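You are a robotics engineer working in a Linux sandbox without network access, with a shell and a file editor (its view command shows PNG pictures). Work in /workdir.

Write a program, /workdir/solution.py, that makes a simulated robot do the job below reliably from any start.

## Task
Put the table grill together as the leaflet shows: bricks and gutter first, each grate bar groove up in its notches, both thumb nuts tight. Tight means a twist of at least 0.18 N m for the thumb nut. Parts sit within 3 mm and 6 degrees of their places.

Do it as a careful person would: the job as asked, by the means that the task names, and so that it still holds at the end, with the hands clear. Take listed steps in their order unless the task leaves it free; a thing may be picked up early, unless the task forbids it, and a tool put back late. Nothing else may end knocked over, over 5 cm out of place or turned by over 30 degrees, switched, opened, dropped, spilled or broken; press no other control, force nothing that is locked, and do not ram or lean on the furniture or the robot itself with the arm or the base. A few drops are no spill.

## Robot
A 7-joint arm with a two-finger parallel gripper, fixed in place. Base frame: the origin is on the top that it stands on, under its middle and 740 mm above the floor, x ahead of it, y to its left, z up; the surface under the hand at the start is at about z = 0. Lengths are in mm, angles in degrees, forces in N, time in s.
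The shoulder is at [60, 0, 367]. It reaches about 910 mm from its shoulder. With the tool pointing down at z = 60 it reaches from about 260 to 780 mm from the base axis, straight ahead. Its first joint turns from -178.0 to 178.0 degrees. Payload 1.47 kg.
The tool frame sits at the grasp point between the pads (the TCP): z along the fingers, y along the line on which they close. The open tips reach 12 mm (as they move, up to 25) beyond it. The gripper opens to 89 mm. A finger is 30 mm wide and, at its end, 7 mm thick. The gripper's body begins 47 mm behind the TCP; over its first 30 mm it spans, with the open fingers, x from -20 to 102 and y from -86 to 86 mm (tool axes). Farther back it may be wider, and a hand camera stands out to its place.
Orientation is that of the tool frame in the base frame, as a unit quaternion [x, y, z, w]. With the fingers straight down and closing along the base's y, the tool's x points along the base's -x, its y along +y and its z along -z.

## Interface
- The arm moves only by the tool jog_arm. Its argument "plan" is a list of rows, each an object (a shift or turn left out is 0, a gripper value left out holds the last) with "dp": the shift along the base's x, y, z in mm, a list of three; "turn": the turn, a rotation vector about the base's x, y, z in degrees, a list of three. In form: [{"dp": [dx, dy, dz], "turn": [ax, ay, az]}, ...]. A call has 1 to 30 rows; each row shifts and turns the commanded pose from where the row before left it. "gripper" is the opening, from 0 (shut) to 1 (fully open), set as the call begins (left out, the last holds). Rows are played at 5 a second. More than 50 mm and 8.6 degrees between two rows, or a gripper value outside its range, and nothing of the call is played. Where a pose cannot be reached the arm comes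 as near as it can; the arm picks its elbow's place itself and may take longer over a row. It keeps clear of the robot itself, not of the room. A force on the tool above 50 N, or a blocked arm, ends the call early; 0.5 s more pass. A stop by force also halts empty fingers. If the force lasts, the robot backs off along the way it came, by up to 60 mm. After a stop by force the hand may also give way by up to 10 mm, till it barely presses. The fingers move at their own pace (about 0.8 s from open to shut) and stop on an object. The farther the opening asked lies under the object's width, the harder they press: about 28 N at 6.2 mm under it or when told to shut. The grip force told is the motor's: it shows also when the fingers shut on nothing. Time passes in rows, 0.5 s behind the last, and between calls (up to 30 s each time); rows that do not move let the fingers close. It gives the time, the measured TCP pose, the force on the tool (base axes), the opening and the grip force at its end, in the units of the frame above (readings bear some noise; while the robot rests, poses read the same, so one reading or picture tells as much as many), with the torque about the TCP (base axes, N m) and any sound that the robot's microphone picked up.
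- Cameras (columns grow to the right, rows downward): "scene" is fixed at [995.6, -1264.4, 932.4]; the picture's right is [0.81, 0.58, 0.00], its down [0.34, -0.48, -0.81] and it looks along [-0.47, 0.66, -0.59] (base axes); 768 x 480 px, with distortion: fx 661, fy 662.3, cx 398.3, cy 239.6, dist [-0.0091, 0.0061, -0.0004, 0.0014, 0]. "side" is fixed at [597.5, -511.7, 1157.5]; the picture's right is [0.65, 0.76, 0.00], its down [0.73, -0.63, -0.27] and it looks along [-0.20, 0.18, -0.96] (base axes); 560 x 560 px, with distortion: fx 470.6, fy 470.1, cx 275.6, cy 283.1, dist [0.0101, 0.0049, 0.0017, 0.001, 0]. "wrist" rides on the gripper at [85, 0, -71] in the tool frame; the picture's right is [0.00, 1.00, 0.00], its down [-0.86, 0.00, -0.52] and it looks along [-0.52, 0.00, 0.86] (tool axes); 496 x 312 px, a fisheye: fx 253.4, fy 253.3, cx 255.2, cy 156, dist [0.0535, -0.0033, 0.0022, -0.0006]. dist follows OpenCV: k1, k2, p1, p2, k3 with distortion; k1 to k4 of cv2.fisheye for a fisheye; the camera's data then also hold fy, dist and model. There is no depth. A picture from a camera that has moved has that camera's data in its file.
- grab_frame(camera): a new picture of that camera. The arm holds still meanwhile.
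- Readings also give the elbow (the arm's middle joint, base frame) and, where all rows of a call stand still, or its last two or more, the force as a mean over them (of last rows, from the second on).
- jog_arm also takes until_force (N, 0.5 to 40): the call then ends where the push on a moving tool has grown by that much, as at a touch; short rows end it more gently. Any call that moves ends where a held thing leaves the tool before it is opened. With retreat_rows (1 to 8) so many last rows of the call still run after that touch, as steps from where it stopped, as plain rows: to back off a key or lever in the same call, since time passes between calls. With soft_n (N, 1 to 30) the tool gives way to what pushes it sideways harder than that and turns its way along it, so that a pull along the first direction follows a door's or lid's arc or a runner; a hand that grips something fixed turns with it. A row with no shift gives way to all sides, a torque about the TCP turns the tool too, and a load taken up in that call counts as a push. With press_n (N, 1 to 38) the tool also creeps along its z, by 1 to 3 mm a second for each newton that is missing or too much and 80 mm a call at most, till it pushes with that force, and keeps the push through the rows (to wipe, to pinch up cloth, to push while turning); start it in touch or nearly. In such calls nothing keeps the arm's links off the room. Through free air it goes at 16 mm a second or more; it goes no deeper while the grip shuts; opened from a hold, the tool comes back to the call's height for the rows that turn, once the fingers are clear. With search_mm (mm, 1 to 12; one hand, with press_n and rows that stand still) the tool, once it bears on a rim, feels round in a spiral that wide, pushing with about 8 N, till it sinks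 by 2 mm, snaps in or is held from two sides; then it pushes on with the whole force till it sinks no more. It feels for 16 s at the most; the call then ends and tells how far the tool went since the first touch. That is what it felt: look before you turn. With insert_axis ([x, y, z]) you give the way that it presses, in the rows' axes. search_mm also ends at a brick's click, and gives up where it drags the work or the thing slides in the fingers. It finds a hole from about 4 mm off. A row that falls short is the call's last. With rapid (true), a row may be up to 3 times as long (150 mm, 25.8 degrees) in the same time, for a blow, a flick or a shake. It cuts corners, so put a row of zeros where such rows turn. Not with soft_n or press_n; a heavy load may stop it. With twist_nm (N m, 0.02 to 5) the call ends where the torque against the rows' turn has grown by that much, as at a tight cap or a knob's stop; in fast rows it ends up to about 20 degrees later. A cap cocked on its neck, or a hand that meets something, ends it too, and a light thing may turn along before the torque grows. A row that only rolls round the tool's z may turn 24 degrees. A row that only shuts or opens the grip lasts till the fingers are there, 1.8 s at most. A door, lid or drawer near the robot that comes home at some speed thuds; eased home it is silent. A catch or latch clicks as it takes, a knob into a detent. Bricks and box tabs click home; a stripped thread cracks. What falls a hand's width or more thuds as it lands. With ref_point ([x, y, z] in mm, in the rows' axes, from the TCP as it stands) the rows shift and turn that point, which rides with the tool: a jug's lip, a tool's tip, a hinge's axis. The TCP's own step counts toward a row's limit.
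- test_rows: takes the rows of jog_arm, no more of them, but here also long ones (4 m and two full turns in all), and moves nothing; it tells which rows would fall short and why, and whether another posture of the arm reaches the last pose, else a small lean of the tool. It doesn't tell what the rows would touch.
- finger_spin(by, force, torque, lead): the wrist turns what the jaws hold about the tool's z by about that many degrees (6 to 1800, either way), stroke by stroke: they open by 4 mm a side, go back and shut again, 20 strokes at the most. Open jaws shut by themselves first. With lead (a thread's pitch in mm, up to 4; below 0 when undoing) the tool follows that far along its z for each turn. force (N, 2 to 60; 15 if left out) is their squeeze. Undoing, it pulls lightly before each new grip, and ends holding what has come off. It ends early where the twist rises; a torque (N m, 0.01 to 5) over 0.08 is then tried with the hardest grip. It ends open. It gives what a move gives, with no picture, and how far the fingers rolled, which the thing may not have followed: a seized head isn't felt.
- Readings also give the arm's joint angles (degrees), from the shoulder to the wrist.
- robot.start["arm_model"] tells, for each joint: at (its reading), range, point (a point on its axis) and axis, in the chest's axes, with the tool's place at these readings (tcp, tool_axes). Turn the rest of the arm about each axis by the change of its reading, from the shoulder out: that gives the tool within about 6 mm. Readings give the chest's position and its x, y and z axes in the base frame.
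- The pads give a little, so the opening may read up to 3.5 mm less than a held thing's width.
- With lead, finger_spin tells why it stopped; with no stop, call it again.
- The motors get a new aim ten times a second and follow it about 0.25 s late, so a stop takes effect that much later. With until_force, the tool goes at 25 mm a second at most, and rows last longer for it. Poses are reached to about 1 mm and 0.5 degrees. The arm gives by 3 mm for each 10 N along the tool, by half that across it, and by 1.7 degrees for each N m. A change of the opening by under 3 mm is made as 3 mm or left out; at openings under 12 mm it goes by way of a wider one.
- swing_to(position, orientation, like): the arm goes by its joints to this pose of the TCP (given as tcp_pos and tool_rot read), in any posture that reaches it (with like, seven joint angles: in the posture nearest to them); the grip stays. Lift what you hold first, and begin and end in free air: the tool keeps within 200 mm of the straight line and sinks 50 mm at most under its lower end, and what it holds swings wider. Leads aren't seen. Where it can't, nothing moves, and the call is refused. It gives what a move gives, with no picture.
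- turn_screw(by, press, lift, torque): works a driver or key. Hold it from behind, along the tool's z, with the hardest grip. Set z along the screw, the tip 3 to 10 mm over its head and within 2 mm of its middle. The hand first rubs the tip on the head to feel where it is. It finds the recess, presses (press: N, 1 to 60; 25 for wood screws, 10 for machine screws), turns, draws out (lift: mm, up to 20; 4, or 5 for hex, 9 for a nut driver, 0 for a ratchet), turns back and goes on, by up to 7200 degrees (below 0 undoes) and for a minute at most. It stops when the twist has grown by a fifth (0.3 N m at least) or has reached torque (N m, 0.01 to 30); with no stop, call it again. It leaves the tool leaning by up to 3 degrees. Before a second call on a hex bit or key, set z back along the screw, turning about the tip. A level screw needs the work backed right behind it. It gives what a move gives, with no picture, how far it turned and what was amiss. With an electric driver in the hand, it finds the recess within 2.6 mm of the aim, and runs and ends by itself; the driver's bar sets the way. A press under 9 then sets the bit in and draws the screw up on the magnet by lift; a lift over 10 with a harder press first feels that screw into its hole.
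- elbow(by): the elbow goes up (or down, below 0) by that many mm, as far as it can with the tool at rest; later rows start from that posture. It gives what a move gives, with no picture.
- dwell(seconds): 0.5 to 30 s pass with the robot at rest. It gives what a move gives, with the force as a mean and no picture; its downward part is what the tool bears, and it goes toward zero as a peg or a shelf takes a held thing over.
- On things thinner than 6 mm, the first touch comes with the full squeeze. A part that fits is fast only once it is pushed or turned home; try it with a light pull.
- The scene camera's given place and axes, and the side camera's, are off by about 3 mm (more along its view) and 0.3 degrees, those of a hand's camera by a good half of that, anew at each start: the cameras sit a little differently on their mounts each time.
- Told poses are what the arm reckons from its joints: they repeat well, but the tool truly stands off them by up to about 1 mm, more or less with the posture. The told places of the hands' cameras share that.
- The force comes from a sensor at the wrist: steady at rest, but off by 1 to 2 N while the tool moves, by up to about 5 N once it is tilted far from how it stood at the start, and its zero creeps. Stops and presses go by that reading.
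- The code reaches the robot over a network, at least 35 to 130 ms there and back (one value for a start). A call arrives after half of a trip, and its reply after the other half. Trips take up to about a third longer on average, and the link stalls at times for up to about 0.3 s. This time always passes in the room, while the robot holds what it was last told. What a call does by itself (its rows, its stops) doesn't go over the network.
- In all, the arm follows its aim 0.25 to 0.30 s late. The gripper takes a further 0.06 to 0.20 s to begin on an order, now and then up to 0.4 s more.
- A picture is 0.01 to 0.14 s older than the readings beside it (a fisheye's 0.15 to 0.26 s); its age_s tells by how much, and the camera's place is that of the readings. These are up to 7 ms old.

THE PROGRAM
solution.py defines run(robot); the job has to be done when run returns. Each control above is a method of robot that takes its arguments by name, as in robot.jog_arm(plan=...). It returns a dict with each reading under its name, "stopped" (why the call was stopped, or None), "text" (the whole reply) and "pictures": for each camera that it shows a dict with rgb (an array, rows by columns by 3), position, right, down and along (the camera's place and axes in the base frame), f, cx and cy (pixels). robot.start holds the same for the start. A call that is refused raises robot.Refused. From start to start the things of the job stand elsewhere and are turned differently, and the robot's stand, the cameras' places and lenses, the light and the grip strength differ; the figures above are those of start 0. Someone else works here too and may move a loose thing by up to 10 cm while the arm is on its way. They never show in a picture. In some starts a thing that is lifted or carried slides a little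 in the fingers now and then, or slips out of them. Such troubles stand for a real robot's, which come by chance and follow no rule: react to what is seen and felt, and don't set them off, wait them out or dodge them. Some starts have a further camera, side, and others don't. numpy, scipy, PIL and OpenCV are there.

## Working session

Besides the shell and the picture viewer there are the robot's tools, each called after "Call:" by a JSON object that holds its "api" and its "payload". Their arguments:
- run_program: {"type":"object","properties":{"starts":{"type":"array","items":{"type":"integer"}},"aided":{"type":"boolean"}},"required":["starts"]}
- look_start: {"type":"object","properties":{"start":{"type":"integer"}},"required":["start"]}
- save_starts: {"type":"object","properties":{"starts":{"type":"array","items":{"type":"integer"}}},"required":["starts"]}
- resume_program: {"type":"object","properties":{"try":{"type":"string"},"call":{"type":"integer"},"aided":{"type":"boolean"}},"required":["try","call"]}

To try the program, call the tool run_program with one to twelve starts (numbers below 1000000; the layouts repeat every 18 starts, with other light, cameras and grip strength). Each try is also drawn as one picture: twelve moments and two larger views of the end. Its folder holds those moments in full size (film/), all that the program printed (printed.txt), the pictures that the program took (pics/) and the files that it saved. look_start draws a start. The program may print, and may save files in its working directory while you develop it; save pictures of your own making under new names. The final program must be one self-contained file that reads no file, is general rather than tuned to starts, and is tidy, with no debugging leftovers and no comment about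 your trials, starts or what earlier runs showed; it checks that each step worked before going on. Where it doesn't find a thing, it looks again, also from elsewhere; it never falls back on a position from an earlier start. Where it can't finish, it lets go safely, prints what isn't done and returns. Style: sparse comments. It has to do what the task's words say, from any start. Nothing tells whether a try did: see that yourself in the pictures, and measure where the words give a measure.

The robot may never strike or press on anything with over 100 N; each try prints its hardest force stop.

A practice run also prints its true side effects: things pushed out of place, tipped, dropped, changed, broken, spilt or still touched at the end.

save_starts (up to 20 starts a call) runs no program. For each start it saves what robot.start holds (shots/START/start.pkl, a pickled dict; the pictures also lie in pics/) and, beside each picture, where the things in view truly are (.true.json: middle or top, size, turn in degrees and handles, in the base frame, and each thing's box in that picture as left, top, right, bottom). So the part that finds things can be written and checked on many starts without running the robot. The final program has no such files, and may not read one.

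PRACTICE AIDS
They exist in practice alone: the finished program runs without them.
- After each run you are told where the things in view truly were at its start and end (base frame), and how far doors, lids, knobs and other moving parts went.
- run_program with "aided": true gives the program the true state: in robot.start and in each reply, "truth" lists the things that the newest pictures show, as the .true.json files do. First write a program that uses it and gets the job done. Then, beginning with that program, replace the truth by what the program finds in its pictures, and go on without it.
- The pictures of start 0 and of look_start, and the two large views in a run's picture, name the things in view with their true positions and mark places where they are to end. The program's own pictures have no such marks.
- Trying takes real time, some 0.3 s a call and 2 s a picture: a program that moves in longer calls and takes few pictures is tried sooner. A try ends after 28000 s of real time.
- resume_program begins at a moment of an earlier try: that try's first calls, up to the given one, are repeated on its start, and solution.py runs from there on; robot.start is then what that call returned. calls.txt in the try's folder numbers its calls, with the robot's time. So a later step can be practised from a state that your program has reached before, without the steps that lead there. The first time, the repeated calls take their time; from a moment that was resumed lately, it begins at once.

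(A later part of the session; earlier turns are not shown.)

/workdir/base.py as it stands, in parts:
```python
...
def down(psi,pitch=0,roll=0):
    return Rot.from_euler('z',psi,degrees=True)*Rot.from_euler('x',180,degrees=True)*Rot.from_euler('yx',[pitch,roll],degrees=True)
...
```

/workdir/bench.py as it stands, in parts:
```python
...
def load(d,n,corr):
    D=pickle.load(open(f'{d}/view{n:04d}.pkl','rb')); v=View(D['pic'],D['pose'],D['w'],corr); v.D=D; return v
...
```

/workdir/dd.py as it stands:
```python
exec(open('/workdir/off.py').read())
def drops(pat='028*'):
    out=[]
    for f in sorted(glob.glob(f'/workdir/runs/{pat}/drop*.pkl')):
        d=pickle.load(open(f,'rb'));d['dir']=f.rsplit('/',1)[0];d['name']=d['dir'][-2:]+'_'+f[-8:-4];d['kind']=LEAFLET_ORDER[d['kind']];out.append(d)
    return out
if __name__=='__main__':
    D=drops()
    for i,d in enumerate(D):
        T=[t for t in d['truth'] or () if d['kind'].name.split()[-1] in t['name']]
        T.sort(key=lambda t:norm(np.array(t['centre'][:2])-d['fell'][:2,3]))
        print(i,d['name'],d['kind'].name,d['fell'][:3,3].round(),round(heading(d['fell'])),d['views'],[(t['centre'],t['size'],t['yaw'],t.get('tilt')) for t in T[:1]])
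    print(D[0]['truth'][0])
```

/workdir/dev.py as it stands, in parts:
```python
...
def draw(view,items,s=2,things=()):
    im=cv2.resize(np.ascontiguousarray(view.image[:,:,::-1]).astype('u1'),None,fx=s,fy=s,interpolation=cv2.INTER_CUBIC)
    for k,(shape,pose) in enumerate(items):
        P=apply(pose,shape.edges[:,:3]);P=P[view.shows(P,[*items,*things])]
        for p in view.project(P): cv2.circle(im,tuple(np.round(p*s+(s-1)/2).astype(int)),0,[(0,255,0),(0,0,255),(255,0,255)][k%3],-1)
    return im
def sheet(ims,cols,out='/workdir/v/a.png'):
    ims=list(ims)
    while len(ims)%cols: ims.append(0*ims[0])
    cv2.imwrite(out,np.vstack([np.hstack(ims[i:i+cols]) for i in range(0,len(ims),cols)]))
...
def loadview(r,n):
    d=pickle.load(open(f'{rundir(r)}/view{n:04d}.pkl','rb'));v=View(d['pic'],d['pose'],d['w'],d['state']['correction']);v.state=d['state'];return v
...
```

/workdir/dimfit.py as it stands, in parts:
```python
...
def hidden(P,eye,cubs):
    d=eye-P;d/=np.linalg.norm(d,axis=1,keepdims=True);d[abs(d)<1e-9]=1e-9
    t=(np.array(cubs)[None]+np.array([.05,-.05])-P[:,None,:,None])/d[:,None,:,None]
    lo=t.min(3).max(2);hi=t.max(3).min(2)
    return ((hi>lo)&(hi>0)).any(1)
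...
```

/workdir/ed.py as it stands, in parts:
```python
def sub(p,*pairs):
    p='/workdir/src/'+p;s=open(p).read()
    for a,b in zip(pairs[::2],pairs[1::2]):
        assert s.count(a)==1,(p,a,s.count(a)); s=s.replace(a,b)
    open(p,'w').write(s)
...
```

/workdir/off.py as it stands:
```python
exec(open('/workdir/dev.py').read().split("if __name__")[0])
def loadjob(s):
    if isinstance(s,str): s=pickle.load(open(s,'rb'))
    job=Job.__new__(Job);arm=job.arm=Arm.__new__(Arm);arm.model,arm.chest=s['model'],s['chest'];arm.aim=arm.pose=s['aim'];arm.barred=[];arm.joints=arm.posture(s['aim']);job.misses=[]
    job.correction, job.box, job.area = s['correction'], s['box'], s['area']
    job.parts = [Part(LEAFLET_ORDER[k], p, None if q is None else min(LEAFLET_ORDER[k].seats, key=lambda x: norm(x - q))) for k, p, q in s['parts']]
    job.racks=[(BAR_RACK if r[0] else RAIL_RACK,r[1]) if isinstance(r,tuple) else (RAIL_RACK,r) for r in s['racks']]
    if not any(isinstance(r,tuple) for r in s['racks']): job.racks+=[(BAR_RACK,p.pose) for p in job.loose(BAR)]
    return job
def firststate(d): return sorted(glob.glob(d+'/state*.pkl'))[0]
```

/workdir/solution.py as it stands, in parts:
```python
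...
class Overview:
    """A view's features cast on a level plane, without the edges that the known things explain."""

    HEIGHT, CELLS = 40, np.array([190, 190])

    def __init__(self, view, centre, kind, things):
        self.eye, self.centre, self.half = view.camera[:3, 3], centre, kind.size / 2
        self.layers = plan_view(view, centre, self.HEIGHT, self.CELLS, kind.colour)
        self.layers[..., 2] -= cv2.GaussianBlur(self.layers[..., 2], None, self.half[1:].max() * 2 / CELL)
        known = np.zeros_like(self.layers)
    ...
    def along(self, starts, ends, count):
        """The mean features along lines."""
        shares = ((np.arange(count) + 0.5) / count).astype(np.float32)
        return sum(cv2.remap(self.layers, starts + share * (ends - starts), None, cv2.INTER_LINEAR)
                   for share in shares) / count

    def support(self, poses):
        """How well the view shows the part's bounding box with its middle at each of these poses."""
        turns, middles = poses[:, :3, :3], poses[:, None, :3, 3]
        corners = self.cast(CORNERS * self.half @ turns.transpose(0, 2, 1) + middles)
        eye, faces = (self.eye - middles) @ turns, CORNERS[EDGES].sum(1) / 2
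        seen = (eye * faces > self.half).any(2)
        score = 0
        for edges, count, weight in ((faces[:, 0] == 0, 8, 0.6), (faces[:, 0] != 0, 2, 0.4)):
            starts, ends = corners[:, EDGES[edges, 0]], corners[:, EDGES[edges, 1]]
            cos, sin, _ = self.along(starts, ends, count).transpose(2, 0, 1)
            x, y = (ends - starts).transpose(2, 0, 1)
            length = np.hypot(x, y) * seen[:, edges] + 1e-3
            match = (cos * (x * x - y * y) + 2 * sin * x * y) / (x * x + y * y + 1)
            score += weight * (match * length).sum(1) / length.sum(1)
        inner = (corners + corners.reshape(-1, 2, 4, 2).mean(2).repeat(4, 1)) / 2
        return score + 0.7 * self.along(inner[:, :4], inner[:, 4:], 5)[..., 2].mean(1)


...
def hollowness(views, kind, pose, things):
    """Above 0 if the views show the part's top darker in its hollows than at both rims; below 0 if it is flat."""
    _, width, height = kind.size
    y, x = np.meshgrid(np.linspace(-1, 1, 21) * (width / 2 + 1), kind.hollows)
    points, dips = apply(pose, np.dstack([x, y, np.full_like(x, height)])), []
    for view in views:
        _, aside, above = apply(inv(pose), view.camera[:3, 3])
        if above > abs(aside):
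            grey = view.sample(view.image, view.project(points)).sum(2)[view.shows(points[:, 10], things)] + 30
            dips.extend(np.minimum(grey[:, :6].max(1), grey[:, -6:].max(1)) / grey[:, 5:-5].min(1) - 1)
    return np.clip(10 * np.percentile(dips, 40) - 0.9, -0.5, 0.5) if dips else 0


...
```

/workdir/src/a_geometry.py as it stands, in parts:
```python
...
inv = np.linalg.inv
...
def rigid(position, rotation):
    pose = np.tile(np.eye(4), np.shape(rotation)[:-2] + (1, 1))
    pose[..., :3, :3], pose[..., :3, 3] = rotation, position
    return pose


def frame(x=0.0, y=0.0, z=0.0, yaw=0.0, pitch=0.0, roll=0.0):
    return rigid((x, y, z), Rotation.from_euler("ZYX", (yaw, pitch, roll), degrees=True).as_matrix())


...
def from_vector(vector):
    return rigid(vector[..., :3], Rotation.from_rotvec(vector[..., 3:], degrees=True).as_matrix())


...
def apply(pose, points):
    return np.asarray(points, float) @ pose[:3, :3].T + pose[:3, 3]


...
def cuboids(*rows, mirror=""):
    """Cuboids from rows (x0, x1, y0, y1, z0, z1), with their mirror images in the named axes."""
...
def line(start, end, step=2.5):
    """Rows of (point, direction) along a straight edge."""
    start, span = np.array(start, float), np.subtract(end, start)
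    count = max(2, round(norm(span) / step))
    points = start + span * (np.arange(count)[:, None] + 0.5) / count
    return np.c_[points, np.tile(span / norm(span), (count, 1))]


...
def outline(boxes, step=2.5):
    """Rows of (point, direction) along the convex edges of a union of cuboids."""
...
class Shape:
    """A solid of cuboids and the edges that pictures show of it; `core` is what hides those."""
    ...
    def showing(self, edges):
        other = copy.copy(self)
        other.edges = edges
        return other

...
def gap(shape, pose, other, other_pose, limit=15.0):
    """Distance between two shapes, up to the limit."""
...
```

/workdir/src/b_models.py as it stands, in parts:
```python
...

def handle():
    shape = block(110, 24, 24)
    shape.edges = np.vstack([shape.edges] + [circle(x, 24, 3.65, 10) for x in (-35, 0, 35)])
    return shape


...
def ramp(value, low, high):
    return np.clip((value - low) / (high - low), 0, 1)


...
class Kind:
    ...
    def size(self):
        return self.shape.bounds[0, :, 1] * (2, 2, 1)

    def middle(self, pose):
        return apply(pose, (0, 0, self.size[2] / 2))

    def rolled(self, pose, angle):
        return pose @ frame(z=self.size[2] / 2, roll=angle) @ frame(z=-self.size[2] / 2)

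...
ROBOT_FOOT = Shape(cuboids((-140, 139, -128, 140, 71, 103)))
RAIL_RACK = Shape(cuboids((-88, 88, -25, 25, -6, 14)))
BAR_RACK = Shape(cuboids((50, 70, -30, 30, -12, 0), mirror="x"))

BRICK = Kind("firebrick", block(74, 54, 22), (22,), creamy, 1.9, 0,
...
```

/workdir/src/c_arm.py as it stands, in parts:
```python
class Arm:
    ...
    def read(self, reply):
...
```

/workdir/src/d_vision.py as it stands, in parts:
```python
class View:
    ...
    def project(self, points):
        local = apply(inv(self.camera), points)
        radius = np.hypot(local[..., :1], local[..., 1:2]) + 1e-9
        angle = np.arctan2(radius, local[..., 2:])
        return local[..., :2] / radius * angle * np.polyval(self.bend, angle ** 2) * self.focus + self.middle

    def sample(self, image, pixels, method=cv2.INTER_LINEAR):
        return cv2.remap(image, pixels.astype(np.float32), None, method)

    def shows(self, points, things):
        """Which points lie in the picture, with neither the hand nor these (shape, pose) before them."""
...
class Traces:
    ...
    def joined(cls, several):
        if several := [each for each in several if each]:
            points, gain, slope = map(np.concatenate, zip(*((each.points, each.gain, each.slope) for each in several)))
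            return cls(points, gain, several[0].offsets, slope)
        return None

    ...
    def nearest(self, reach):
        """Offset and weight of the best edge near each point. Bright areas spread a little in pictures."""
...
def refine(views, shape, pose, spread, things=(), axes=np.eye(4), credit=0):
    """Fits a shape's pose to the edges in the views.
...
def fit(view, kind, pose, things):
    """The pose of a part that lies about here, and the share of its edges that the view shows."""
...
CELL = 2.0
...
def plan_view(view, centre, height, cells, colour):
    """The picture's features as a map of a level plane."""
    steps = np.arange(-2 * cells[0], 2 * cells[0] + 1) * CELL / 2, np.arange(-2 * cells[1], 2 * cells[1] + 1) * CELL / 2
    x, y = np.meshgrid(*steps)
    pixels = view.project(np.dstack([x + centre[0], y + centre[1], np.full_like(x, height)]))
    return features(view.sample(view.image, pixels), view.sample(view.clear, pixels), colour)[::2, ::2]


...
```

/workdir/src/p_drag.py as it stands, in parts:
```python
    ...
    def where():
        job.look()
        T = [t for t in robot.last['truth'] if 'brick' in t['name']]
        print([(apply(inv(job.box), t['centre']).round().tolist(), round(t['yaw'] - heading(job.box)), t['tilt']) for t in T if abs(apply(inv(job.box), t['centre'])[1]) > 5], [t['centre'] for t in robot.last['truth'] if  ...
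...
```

```bash
cd /workdir && cat > x.py <<'E'
exec(open('/workdir/off.py').read())
import re
for n in sorted(glob.glob('runs/034_start46/view*.pkl')):
    k=int(n[-8:-4])
    if 540<k<1060:
        d=pickle.load(open(n,'rb'))
        T=[(t['centre'],t['yaw'],t['tilt']) for t in d['truth'] if 'bar' in t['name'] and 90.5<t['centre'][2]<97]
        if T: print(k,T); break
print([t for t in d['truth'] if 'bar' in t['name']][0])
E
python x.py; grep -nE "DONE grate|LOWER|SETTLED|SEATED|HELD" runs/034_start46/log.txt | sed -n '/DONE grate/,$p' | head -0; awk '/DONE notched rail/{c++} c>=2' runs/034_start46/log.txt | grep -E "DONE grate|TRY|SETTLED|gripper': 0.0" | cut -c1-130 | head -42
```

```text
693 [([473.0, -306.0, 95.0], 179.0, 90)]
{'name': 'grate bar', 'centre': [332.0, -393.0, 90.0], 'size': [16.0, 190.0, 21.0], 'yaw': 90.0, 'tilt': 0, 'foot_top_z': [79.0, 100.0]}
    #545 t=1065.2 jog_arm 3 {'gripper': 0.0} p=[447.8, -629.9, 47.5] w=16.0/28.2 F=[-0.1, -0.7, -0.3] M=[0.12, -0.04, -0.02] 
  TRY uvz [-0.13 -0.95 -0.26] rot [-0.03 -0.02  0.16] F [ 0.   1.2 -0.6] M [-0.14 -0.05 -0.03]
DONE grate bar call 559 real 1125
    #568 t=1103.3 jog_arm 3 {'gripper': 0.0} p=[411.7, -626.9, 46.9] w=16.0/27.9 F=[-0.6, -0.9, 0.3] M=[0.02, -0.07, 0.01] 
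SETTLED True False
    #591 t=1146.7 jog_arm 3 {'gripper': 0.0} p=[413.9, -626.4, 46.7] w=16.0/27.7 F=[-0.1, -0.2, -0.6] M=[-0.05, -0.02, -0.02] 
  TRY uvz [-0.23  0.36 -0.47] rot [ 0.1   0.12 -0.08] F [ 0.1  0.9 -0.5] M [-0.12 -0.02 -0.01]
DONE grate bar call 605 real 1209
    #614 t=1184.7 jog_arm 3 {'gripper': 0.0} p=[373.5, -630.2, 45.9] w=16.0/27.6 F=[0.1, -0.4, -0.2] M=[0.08, 0.02, -0.02] 
SETTLED False False
    #646 t=1251.7 jog_arm 3 {'gripper': 0.0} p=[408.3, -544.5, 40.4] w=21.3/28.3 F=[-0.7, -0.6, -0.3] M=[0.01, -0.04, -0.02] 
  TRY uvz [0.44 0.31 0.16] rot [ 0.06 -0.11 -0.13] F [-0.6  0.2 -2. ] M [-0.04 -0.06 -0.01]
SETTLED False False
    #676 t=1316.3 jog_arm 3 {'gripper': 0.0} p=[516.9, -345.6, 29.6] w=20.9/27.7 F=[0.4, -0.6, 0.4] M=[-0.01, -0.04, 0.02] 
  TRY uvz [-0.02 -0.45  0.8 ] rot [ 0.16  0.06 -0.1 ] F [-1.71 -1.59  1.3 ] M [ 0.26 -0.18  0.14]
    #696 t=1359.4 jog_arm 3 {'gripper': 0.0} p=[473.6, -329.6, 102.7] w=16.0/27.4 F=[0.7, -0.8, 0.7] M=[0.05, 0.04, 0.03] 
  TRY uvz [-0.3  -0.18  1.01] rot [ 0.08 -0.15 -0.13] F [-1.1 -0.3 -0.6] M [-0.03 -0.05 -0.01]
SETTLED True False
    #727 t=1425.6 jog_arm 3 {'gripper': 0.0} p=[338.1, -626.1, 46.0] w=16.0/28.1 F=[-0.8, 0.0, 0.2] M=[0.06, -0.16, -0.04] 
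  TRY uvz [-0.31 -0.32 -0.28] rot [-0.07 -0.32  0.11] F [-1.1  0.4 -0.8] M [-0.14 -0.1  -0.03]
DONE grate bar call 741 real 1498
    #750 t=1464.2 jog_arm 3 {'gripper': 0.0} p=[302.3, -623.9, 45.3] w=16.0/28.2 F=[-0.5, -0.8, -0.1] M=[0.24, -0.07, 0.0] 
  TRY uvz [-0.57  0.41  4.21] rot [-0.07 -0.32  0.27] F [-0.8  0.9 -1.7] M [-0.12 -0.04 -0.03]
  TRY uvz [-0.38 -0.09  3.51] rot [-0.07 -0.21  0.27] F [-1.   0.1 -1.4] M [-0.03 -0.08 -0.03]
  TRY uvz [-0.07  0.51  6.11] rot [-0.07 -0.21  0.27] F [-1.6   0.21 -1.  ] M [-0.08 -0.1  -0.06]
  TRY uvz [-0.27  0.51  5.81] rot [-0.07 -0.32 -0.07] F [-0.8  0.9 -1. ] M [-0.16 -0.13 -0.02]
  TRY uvz [-0.68 -0.88 -0.09] rot [-0.19 -0.21 -0.07] F [-0.4  1.1  0. ] M [-0.18 -0.06 -0.02]
DONE grate bar call 775 real 1559
    #784 t=1516.3 jog_arm 3 {'gripper': 0.0} p=[266.1, -618.1, 46.0] w=16.0/28.0 F=[-0.4, -0.9, -0.1] M=[0.06, -0.08, -0.01] 
  TRY uvz [-0.22  0.44  1.6 ] rot [-0.07  0.14 -0.  ] F [-0.5  0.7 -1.4] M [-0.11 -0.07 -0.02]
DONE grate bar call 798 real 1598
    #807 t=1554.3 jog_arm 3 {'gripper': 0.0} p=[230.7, -615.5, 45.6] w=16.0/28.2 F=[-0.9, -0.9, 0.2] M=[0.1, -0.16, -0.03] 
SETTLED False False
DONE grate bar GAVEUP 831 Trouble: a grate bar has fallen where it cannot be taken up
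    #843 t=1623.7 jog_arm 3 {'gripper': 0.0} p=[195.6, -612.4, 46.6] w=16.0/27.7 F=[-0.6, -0.3, 1.0] M=[0.04, -0.1, -0.01] 
  TRY uvz [-0.36  0.23 -0.22] rot [ 0.04 -0.09 -0.06] F [-0.6  0.5  0. ] M [-0.06 -0.11 -0.03]
DONE grate bar call 857 real 1727
    #870 t=1665.3 jog_arm 3 {'gripper': 0.0} p=[537.4, -347.9, 39.3] w=16.0/27.7 F=[0.1, -1.3, 1.4] M=[0.16, -0.04, 0.0] 
  TRY uvz [-0.39 -0.18  9.37] rot [ 0.04 -0.09 -0.01] F [-0.9  0.2 -1.1] M [-0.05 -0.14 -0.02]
  TRY uvz [-0.49 -0.28  4.57] rot [ 0.04 -0.09 -0.01] F [-1.1  0.7  0.3] M [-0.11 -0.17 -0.02]
  TRY uvz [-0.19  0.22  6.17] rot [ 0.16 -0.09 -0.01] F [-1.5   0.61 -1.3 ] M [-0.07 -0.1  -0.05]
  TRY uvz [-0.09 -0.08  4.47] rot [ 0.16 -0.09 -0.01] F [-1.   0.2  0.1] M [-0.1  -0.15 -0.01]
```

```bash
cd /workdir && awk '/#858 /{c=1} c' runs/034_start46/log.txt | sed -n '1,/DONE/p' | grep -vE "^    #" | cut -c1-150 | awk 'NR<14 || /LOWER|SEAT|refine|DONE/'; grep -c TRY runs/034_start46/log.txt; cat > x.py <<'E'
exec(open('/workdir/off.py').read())
d=pickle.load(open(sorted(glob.glob('runs/034_start46/view10*.pkl'))[0],'rb'))
job=loadjob(d['state'])
print([(apply(inv(job.box),t['centre']).round().tolist(),t['tilt'],t['size']) for t in d['truth'] if 'bar' in t['name']])
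E
python x.py
```

```text
  LOOK 861 aim error [-0.01 -0.75  0.21  0.   -0.    0.05]
  search grate bar [0.87 0.35]
  refine box share 0.69 change [ 2.63 -0.9  -0.   -0.   -0.    2.96] at [ 536.66 -348.79    5.  ] -78.44
  slide 2.00
  refine box share 0.71 change [-1.89 -0.01 -0.   -0.   -0.    0.02] at [ 536.67 -348.9     5.  ] -78.42
  refine box share 0.29 change [-5.67 -0.94  0.    0.    0.    0.29] at [ 522.15 -352.4     5.  ] -89.11
  slide -0.00
  refine box share 0.29 change [-0.11 -0.05  0.    0.    0.    0.03] at [ 522.1  -352.29    5.  ] -89.08
  plan grate bar grip 0 take psi -78 give psi 0
  LOOK 865 aim error [ 0.02  0.29  0.01  0.07  0.09 -0.29]
  search grate bar [1.44 0.39]
  refine box share 0.77 change [-4.51 -0.51 -0.   -0.   -0.    0.08] at [ 537.26 -348.58    5.  ] -78.34
  slide 2.00
  refine box share 0.77 change [-1.95 -0.   -0.   -0.   -0.    0.  ] at [ 537.27 -348.63    5.  ] -78.33
  refine box share 0.29 change [ 1.73 -1.32 -0.    0.    0.    2.15] at [ 522.01 -352.97    5.  ] -68.27
  refine box share 0.30 change [-2.95 -0.61 -0.    0.   -0.    0.47] at [ 521.83 -354.18    5.  ] -67.80
  refine grate bar share 0.75 change [ 0.03 -1.04 -0.    0.   -0.   -0.08] at [ 536.25 -348.87    5.  ] -78.42
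  refine box share 0.85 change [-0.49 -0.01 -0.   -0.   -0.    0.04] at [ 311.95 -288.65   -0.02] 90.24
  LOWER True 54
  refine grate bar share 0.81 change [ 0.25  0.41  0.05 -0.    0.05  0.52] at [ 331.75 -182.7    84.08] 0.73
  SEATED True
DONE grate bar call 1041 real 2141
189
[([-105.0, -20.0, 90.0], 0, [16.0, 190.0, 21.0]), ([-75.0, -19.0, 90.0], 0, [16.0, 190.0, 21.0]), ([103.0, -21.0, 92.0], 90, [16.0, 190.0, 21.0]), ([-45.0, -19.0, 90.0], 0, [16.0, 190.0, 21.0]), ([-14.0, -20.0, 90.0], 0, [16.0, 190.0, 21.0]), ([16.0, -20.0, 90.0], 0, [16.0, 190.0, 21.0]), ([-150.0, -115.0, 51.0], 89, [16.0, 190.0, 21.0]), ([75.0, -19.0, 90.0], 0, [16.0, 190.0, 21.0])]
```

```bash
cd /workdir && grep SIGHT runs/034_start46/log.txt | sed -n '17,21p' | cut -c1-200; cat > x.py <<'E'
exec(open('/workdir/off.py').read())
for n in (718,821,831,861,865,868,874,1041):
    try: d=pickle.load(open(f'runs/034_start46/view{n:04d}.pkl','rb'))
    except: continue
    print(n,[(t['centre'],t['yaw'],t['tilt'],t['size']) for t in d['truth'] if 'bar' in t['name'] and t['centre'][0]>400])
ims=[draw(loadview('034_start46',n),[],1) for n in (815,818,821,825,828,831,861,865,868)]
sheet(ims,3)
E
rm -f v/a.png; python x.py
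```

```text
SIGHT grate bar True [632, 635, 638] [ 410.6 -556.3   18.9] h 87 tilt 94 y_z 0.99 true ([407.0, -556.0, 20.0], 84.0, 90)
SIGHT grate bar True [662, 665, 668] [ 520.2 -352.1    8.3] h -89 tilt 93 y_z -1.00 true ([517.0, -352.0, 8.0], -179.0, 90)
SIGHT grate bar True [712, 715, 718] [ 517.1 -352.1   14.2] h 91 tilt 2 y_z 0.04 true ([517.0, -352.0, 11.0], -180.0, 0)
SIGHT grate bar True [815, 818, 821] [ 427.3 -440.7   49.3] h 178 tilt 98 y_z -0.88 true ([427.0, -438.0, 51.0], -180.0, 89)
SIGHT grate bar True [825, 828, 831] [ 538.  -348.8    6.8] h 101 tilt 94 y_z 1.00 true ([534.0, -349.0, 8.0], -168.0, 90)
718 [([517.0, -352.0, 11.0], -180.0, 0, [16.0, 190.0, 21.0])]
821 [([534.0, -349.0, 8.0], -168.0, 90, [16.0, 190.0, 21.0]), ([427.0, -438.0, 51.0], -180.0, 89, [16.0, 190.0, 21.0])]
831 [([534.0, -349.0, 8.0], -168.0, 90, [16.0, 190.0, 21.0]), ([427.0, -438.0, 51.0], -180.0, 89, [16.0, 190.0, 21.0])]
861 [([534.0, -349.0, 8.0], -168.0, 90, [16.0, 190.0, 21.0]), ([427.0, -438.0, 51.0], -180.0, 89, [16.0, 190.0, 21.0])]
865 [([534.0, -349.0, 8.0], -168.0, 90, [16.0, 190.0, 21.0]), ([427.0, -438.0, 51.0], -180.0, 89, [16.0, 190.0, 21.0])]
868 [([534.0, -349.0, 8.0], -168.0, 90, [16.0, 190.0, 21.0]), ([427.0, -438.0, 51.0], -180.0, 89, [16.0, 190.0, 21.0])]
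1041 [([427.0, -438.0, 51.0], -180.0, 89, [16.0, 190.0, 21.0])]
```

View /workdir/v/a.png

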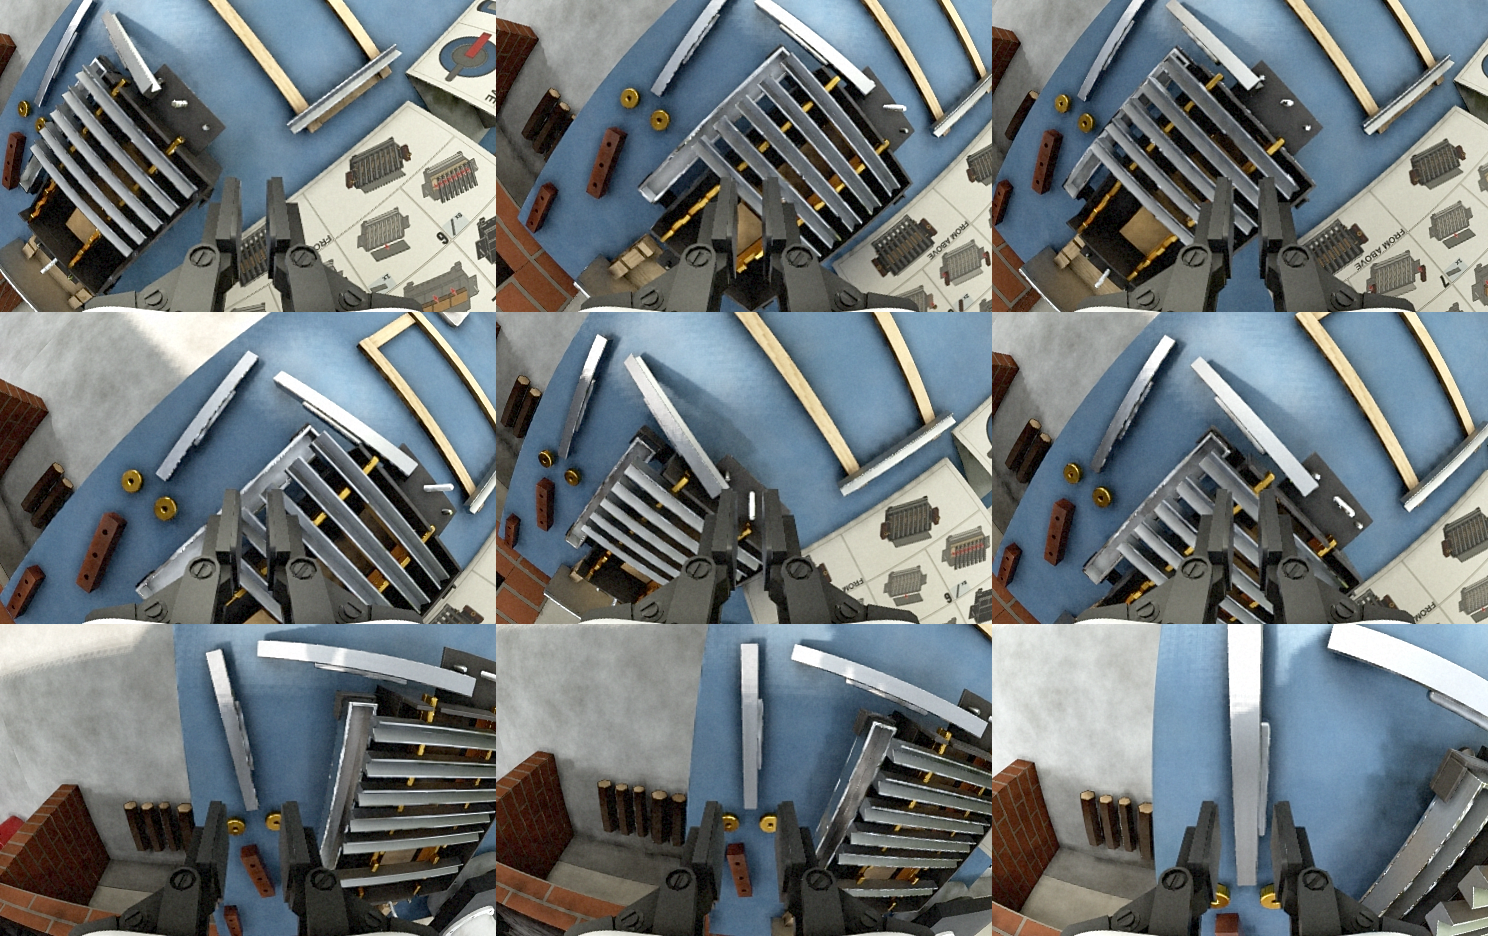

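```bash
cd /workdir && rm -rf src_old037 && cp -r src src_old037 && cat ed.py && cat > e1.py <<'E'
from ed import *
sub('src/b_models.py','''RAIL_RACK = Shape(cuboids((-88, 88, -25, 25, -6, 14)))
BAR_RACK = Shape(cuboids((50, 70, -30, 30, -12, 0), mirror="x"))
''','''RAIL_RACK = rack((-82, 82, -61.5, 61.5, 0, 6), (58, 82, 3.5, 41.5, 6, 25), (58, 82, 48.5, 61.5, 6, 25))
BAR_RACK = rack((56, 74, -150, 150, 0, 12), (-56, 56, 128, 147, 0, 8))
# The fireplace's face and its crank, from the firebox's place along the base's axes.
FIREPLACE = cuboids((-400, 700, 475, 700, 0, 1000), (120, 165, 395, 475, 450, 490))
''',
'''def handle():''','''def rack(*rows):
    solid = cuboids(*rows, mirror="xy")
    return Shape(solid, outline(solid, 4))


def handle():''')
E
python e1.py; cat > src/d_wfallen.py <<'E'


CORNERS = np.array(list(itertools.product((-1, 1), repeat=3)))
EDGES = np.array([pair for pair in itertools.combinations(range(8), 2) if pair[0] ^ pair[1] in (1, 2, 4)])


class Overview:
    """A view's features cast on a level plane, without the edges that the known things explain."""

    HEIGHT, CELLS = 40, np.array([190, 190])

    def __init__(self, view, centre, kind, things):
        self.eye, self.centre, self.half = view.camera[:3, 3], centre, kind.size / 2
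        self.layers = plan_view(view, centre, self.HEIGHT, self.CELLS, kind.colour)
        self.layers[..., 2] -= cv2.GaussianBlur(self.layers[..., 2], None, self.half[1:].max() * 2 / CELL)
        known = np.zeros_like(self.layers)
        for shape, pose in things:
            if shape.edges is not None:
                points = apply(pose, shape.edges[:, :3])
                seen = view.shows(points, things)
                starts, ends = (self.cast(points + k * shape.edges[:, 3:] @ pose[:3, :3].T)[seen] for k in (-1.5, 1.5))
                for start, end in zip(starts, ends):
                    twice = complex(np.exp(2j * np.arctan2(*(end - start)[::-1])))
                    cv2.line(known, start.round().astype(int), end.round().astype(int), (twice.real, twice.imag, 0), 3)
        self.layers -= known * np.maximum((known * self.layers).sum(2, keepdims=True), 0)

    def cast(self, points):
        rays = points - self.eye
        spots = self.eye[:2] + rays[..., :2] * (self.HEIGHT - self.eye[2]) / np.minimum(rays[..., 2:], -20)
        return ((spots - self.centre) / CELL + self.CELLS).astype(np.float32)

    def along(self, starts, ends, count):
        """The mean features along lines."""
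        shares = ((np.arange(count) + 0.5) / count).astype(np.float32)
        return sum(cv2.remap(self.layers, starts + share * (ends - starts), None, cv2.INTER_LINEAR)
                   for share in shares) / count

    def support(self, poses):
        """How well the view shows the part's bounding box with its middle at each of these poses."""
        turns, middles = poses[:, :3, :3], poses[:, None, :3, 3]
        corners = self.cast(CORNERS * self.half @ turns.transpose(0, 2, 1) + middles)
        eye, faces = (self.eye - middles) @ turns, CORNERS[EDGES].sum(1) / 2
        seen = (eye * faces > self.half).any(2)
        score = 0
        for edges, count, weight in ((faces[:, 0] == 0, 8, 0.6), (faces[:, 0] != 0, 2, 0.4)):
            starts, ends = corners[:, EDGES[edges, 0]], corners[:, EDGES[edges, 1]]
            cos, sin, _ = self.along(starts, ends, count).transpose(2, 0, 1)
            x, y = (ends - starts).transpose(2, 0, 1)
            length = np.hypot(x, y) * seen[:, edges] + 1e-3
            match = (cos * (x * x - y * y) + 2 * sin * x * y) / (x * x + y * y + 1)
            score += weight * (match * length).sum(1) / length.sum(1)
        inner = (corners + corners.reshape(-1, 2, 4, 2).mean(2).repeat(4, 1)) / 2
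        return score + 0.7 * self.along(inner[:, :4], inner[:, 4:], 5)[..., 2].mean(1)


class Relief:
    """The heights of the known things around a spot, spread a little sideways."""

    CELLS = 200

    def __init__(self, centre, things):
        self.centre, heights = centre, np.zeros((2 * self.CELLS, 2 * self.CELLS), np.float32)
        boxes = [apply(pose, list(itertools.product(*box))) for shape, pose in things for box in shape.solid]
        for corners in sorted(boxes, key=lambda corners: corners[:, 2].max()):
            cv2.fillConvexPoly(heights, cv2.convexHull(self.cast(corners).round().astype(np.int32)), corners[:, 2].max())
        self.heights = cv2.dilate(heights, np.ones((7, 7)))

    def cast(self, points):
        return ((points[..., :2] - self.centre) / CELL + self.CELLS).astype(np.float32)

    def hover(self, poses, half):
        """For boxes with their middles at these poses, how far the less supported half is from resting on something."""
        count = int(half[0] / 12) + 1
        spine = np.array(list(itertools.product(np.linspace(-1, 1, 2 * count + 1), (-1, 1), (-1, 1)))) * half
        points = spine.astype(np.float32) @ poses[:, :3, :3].transpose(0, 2, 1) + poses[:, None, :3, 3]
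        gaps = points[..., 2] - cv2.remap(self.heights, self.cast(points), None, cv2.INTER_NEAREST)
        upended = np.abs(poses[:, 2, 0]) * half[0] > half[0] - half[1:].min()
        return np.where(upended, gaps.min(1), np.maximum(gaps[:, :-4 * count].min(1), gaps[:, 4 * count:].min(1)))


def hollowness(views, kind, pose, things):
    """Above 0 if the views show the part's top darker in its hollows than at both rims; below 0 if it is flat."""
    _, width, height = kind.size
    y, x = np.meshgrid(np.linspace(-1, 1, 21) * (width / 2 + 1), kind.hollows)
    points, dips = apply(pose, np.dstack([x, y, np.full_like(x, height)])), []
    for view in views:
        _, aside, above = apply(inv(pose), view.camera[:3, 3])
        if above > abs(aside):
            grey = view.sample(view.image, view.project(points)).sum(2)[view.shows(points[:, 10], things)] + 30
            dips.extend(np.minimum(grey[:, :6].max(1), grey[:, -6:].max(1)) / grey[:, 5:-5].min(1) - 1)
    return np.clip(10 * np.percentile(dips, 40) - 0.9, -0.5, 0.5) if dips else 0


class Sighting:
    """Finds a fallen part, in any attitude, in views from several sides of where it is guessed to be."""

    def __init__(self, views, kind, guess, things):
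        self.views, self.kind, self.things, self.half = views, kind, things, kind.size / 2
        self.middle = frame(z=self.half[2])
        self.guess, self.spot = guess @ self.middle, kind.middle(guess)[:2]
        self.overviews = [Overview(view, self.spot, kind, things) for view in views]
        self.relief = Relief(self.spot, things)
        self.random = np.random.default_rng(0)

    def scatter(self, count):
        """Random poses for the part's middle."""
        chance = np.array([np.exp(-size[2] / 25) for _, size in self.kind.lies])
        lies = np.array([lie[:3, :3].T for lie, _ in self.kind.lies])
        leaning, random = self.random.random(count) < 0.6, self.random
        angles = np.c_[random.uniform(-180, 180, count), random.normal(0, 18, (count, 2)) * leaning[:, None]]
        turns = Rotation.from_euler("ZYX", angles, degrees=True).as_matrix() @ random.choice(lies, count, p=chance / chance.sum())
        heights = np.abs(turns[:, 2]) @ self.half + 100 * random.random(count) ** 2
        return rigid(np.c_[self.spot + random.normal(0, 55, (count, 2)), heights], turns)

    def beneath(self, count):
        """Random poses for the part's middle if it has come straight down."""
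        changes = self.random.normal(size=(count, 6)) * (5, 5, 0, 0, 2, 3)
        changes[:, 3] = self.random.uniform(-180, 180, count) * (self.random.random(count) < 0.5)
        poses = self.guess @ from_vector(changes * (1, 1, 1, 0, 1, 1)) @ from_vector(changes * (0, 0, 0, 1, 0, 0))
        poses[:, 2, 3] -= self.relief.hover(poses, self.half) + self.random.uniform(-3, 20, count)
        return poses

    def oddity(self, poses):
        """The penalty for poses of the middle in which the part would sink into the table or hang in the air."""
        sunk = np.abs(poses[:, 2, :3]) @ self.half - poses[:, 2, 3]
        return np.maximum(sunk - 1.5, 0) / 20 + 0.3 * ramp(self.relief.hover(poses, self.half), 5, 17)

    def support(self, poses):
        return np.mean([overview.support(poses) for overview in self.overviews], 0) - self.oddity(poses)

    def leaders(self, poses, scores, count):
        """The best poses that differ from one another, and their scores."""
        order = np.argsort(-scores)
        axes = poses[order, :3, 0] * np.sign(poses[order, :1, 0])
        cells = np.c_[poses[order, :3, 3] / 12, axes * self.half[0] / 12].round()
        chosen = order[np.sort(np.unique(cells, axis=0, return_index=True)[1])[:count]]
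        return poses[chosen], scores[chosen]

    def discover(self):
        """Scores and poses, clear of the known things, where the views show the part; best first."""
        half = self.half
        spread = np.r_[half[0] / 8 + 2, 4, 4, np.degrees(4 / half[1:].max()), np.full(2, np.degrees(6 / half[0]))]
        batches = (draw(20000) for draw in [self.beneath] + 9 * [self.scatter])
        poses, scores = map(np.concatenate, zip(*(self.leaders(batch, self.support(batch), 100) for batch in batches)))
        for count in (1000, 500, 300, 200, 150, 100, 60, 40, 30, 20, 20, 20):
            poses, _ = self.leaders(poses, scores, count)
            tries = 12000 // len(poses)
            steps = self.random.normal(size=(len(poses), tries, 6)) * spread * np.linspace(0, 1.2, tries)[:, None]
            tried = poses[:, None] @ from_vector(steps.reshape(-1, 6)).reshape(-1, tries, 4, 4)
            scores = self.support(tried.reshape(-1, 4, 4)).reshape(-1, tries)
            poses, scores = tried[np.arange(len(tried)), scores.argmax(1)], scores.max(1)
        poses, scores = self.leaders(poses, scores, 10)
        return [(score, pose) for score, pose in zip(scores, poses @ inv(self.middle)) if self.overlap(pose) < 5]

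    def overlap(self, pose):
        return -min(gap(self.kind.shape, pose, *thing, 0) for thing in self.things)

    def contrast(self, pose, edges):
        """How clearly the views show these edges of the part, from 0 to 1; None if they are hidden."""
        shape = self.kind.shape.showing(edges)
        traces = Traces.joined(view.traces(shape, pose, self.things, 1.2) for view in self.views)
        if traces and len(traces.points) > len(edges) / 3:
            offset, weight = traces.nearest(1.2)
            return np.mean(np.sqrt(weight) * np.exp(-offset ** 2))
        return None

    def snap(self, pose):
        """Fits the part by its upper edges, as its sides may mirror the table. Returns the pose and its clarity."""
        shape, lever = self.kind.shape, np.maximum(self.half[[1, 0, 0]], 15)
        edges = shape.edges[(shape.edges[:, :3] - self.middle[:3, 3])[:, 1:] @ pose[2, 1:3] > -3.5]
        spread = np.r_[4, 3, 3, np.degrees(3 / lever)]
        pose, _ = refine(self.views, shape.showing(edges), pose, spread, self.things, self.middle)
        return pose, (self.contrast(pose, edges) or 0) - self.oddity((pose @ self.middle)[None])[0]

    def merit(self, pose, clarity):
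        """The clarity of a fit, with what speaks for or against its side being up."""
        kind = self.kind
        marks, blanks = (None if edges is None else self.contrast(pose, edges) for edges in (kind.marks, kind.blanks))
        clarity += 0.15 if marks is None else marks - (0.4 if blanks is None else blanks)
        return clarity + (hollowness(self.views, kind, pose, self.things) if kind.hollows else 0)

    def settle(self, guesses):
        """The pose that fits best from these guesses, rolled as the part's marks tell, and its clarity."""
        kind = self.kind
        fits = (self.snap(kind.rolled(guess, angle)) for guess in guesses for angle in range(0, 360, 30))
        best, _ = max(fits, key=lambda fit: fit[1])
        rolls = sorted((kind.rolled(best, angle) for angle in range(0, 360, 90)), key=tilt)
        return max(map(self.snap, rolls[:2 if kind.reversible else 4]), key=lambda fit: self.merit(*fit))

    def result(self):
        """The part's pose; None if the views don't show it."""
        if found := self.discover():
            pose, clarity = self.settle([pose for _, pose in found[:2]])
            if found[0][0] + clarity > 1.05:
                return pose
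        return None
E
python - <<'E'
exec(open('/workdir/dd.py').read().split("if __name__")[0])
import collections
for pat in ('026*','027*','028*','029*','030*','031*','033*','034*'):
    D=drops(pat);print(pat,dict(collections.Counter(d['kind'].name for d in D)),D and list(D[0].keys()))
E
```

```text
def sub(p,*pairs):
    p='/workdir/src/'+p;s=open(p).read()
    for a,b in zip(pairs[::2],pairs[1::2]):
        assert s.count(a)==1,(p,a,s.count(a)); s=s.replace(a,b)
    open(p,'w').write(s)
def cut(p,a,b,new):
    p='/workdir/src/'+p;s=open(p).read();assert s.count(a)==1,(a,s.count(a));i=s.index(a);j=s.index(b,i+1) if b else len(s)
    open(p,'w').write(s[:i]+new+s[j:])
026* {} []
027* {} []
028* {'firebrick': 6, 'fat gutter': 3, 'notched rail': 4, 'grate bar': 12, 'wind shield': 1, 'handle': 2, 'thumb nut': 2} ['kind', 'fell', 'views', 'truth', 'dir', 'name']
029* {'fat gutter': 6, 'grate bar': 6, 'handle': 1, 'firebrick': 1} ['kind', 'fell', 'found', 'views', 'truth', 'part', 'label', 'dir', 'name']
030* {'firebrick': 19, 'grate bar': 10, 'handle': 1, 'wind shield': 3} ['kind', 'fell', 'found', 'views', 'truth', 'part', 'label', 'dir', 'name']
031* {} []
033* {'firebrick': 14} ['kind', 'fell', 'found', 'views', 'truth', 'part', 'label', 'dir', 'name']
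034* {'firebrick': 34, 'fat gutter': 6, 'grate bar': 13, 'wind shield': 4, 'handle': 17, 'thumb nut': 37, 'notched rail': 2} ['kind', 'fell', 'found', 'views', 'truth', 'part', 'label', 'dir', 'name']Traceback (most recent call last):
  File "/workdir/e1.py", line 2, in <module>
    sub('src/b_models.py','''RAIL_RACK = Shape(cuboids((-88, 88, -25, 25, -6, 14)))
    ~~~^^^^^^^^^^^^^^^^^^^^^^^^^^^^^^^^^^^^^^^^^^^^^^^^^^^^^^^^^^^^^^^^^^^^^^^^^^^^
    BAR_RACK = Shape(cuboids((50, 70, -30, 30, -12, 0), mirror="x"))
    ^^^^^^^^^^^^^^^^^^^^^^^^^^^^^^^^^^^^^^^^^^^^^^^^^^^^^^^^^^^^^^^^
    ...<9 lines>...
    
    
    def handle():''')
    ^^^^^^^^^^^^^^^^^
  File "/workdir/ed.py", line 2, in sub
    p='/workdir/src/'+p;s=open(p).read()
                          ~~~~^^^
FileNotFoundError: [Errno 2] No such file or directory: '/workdir/src/src/b_models.py'
```

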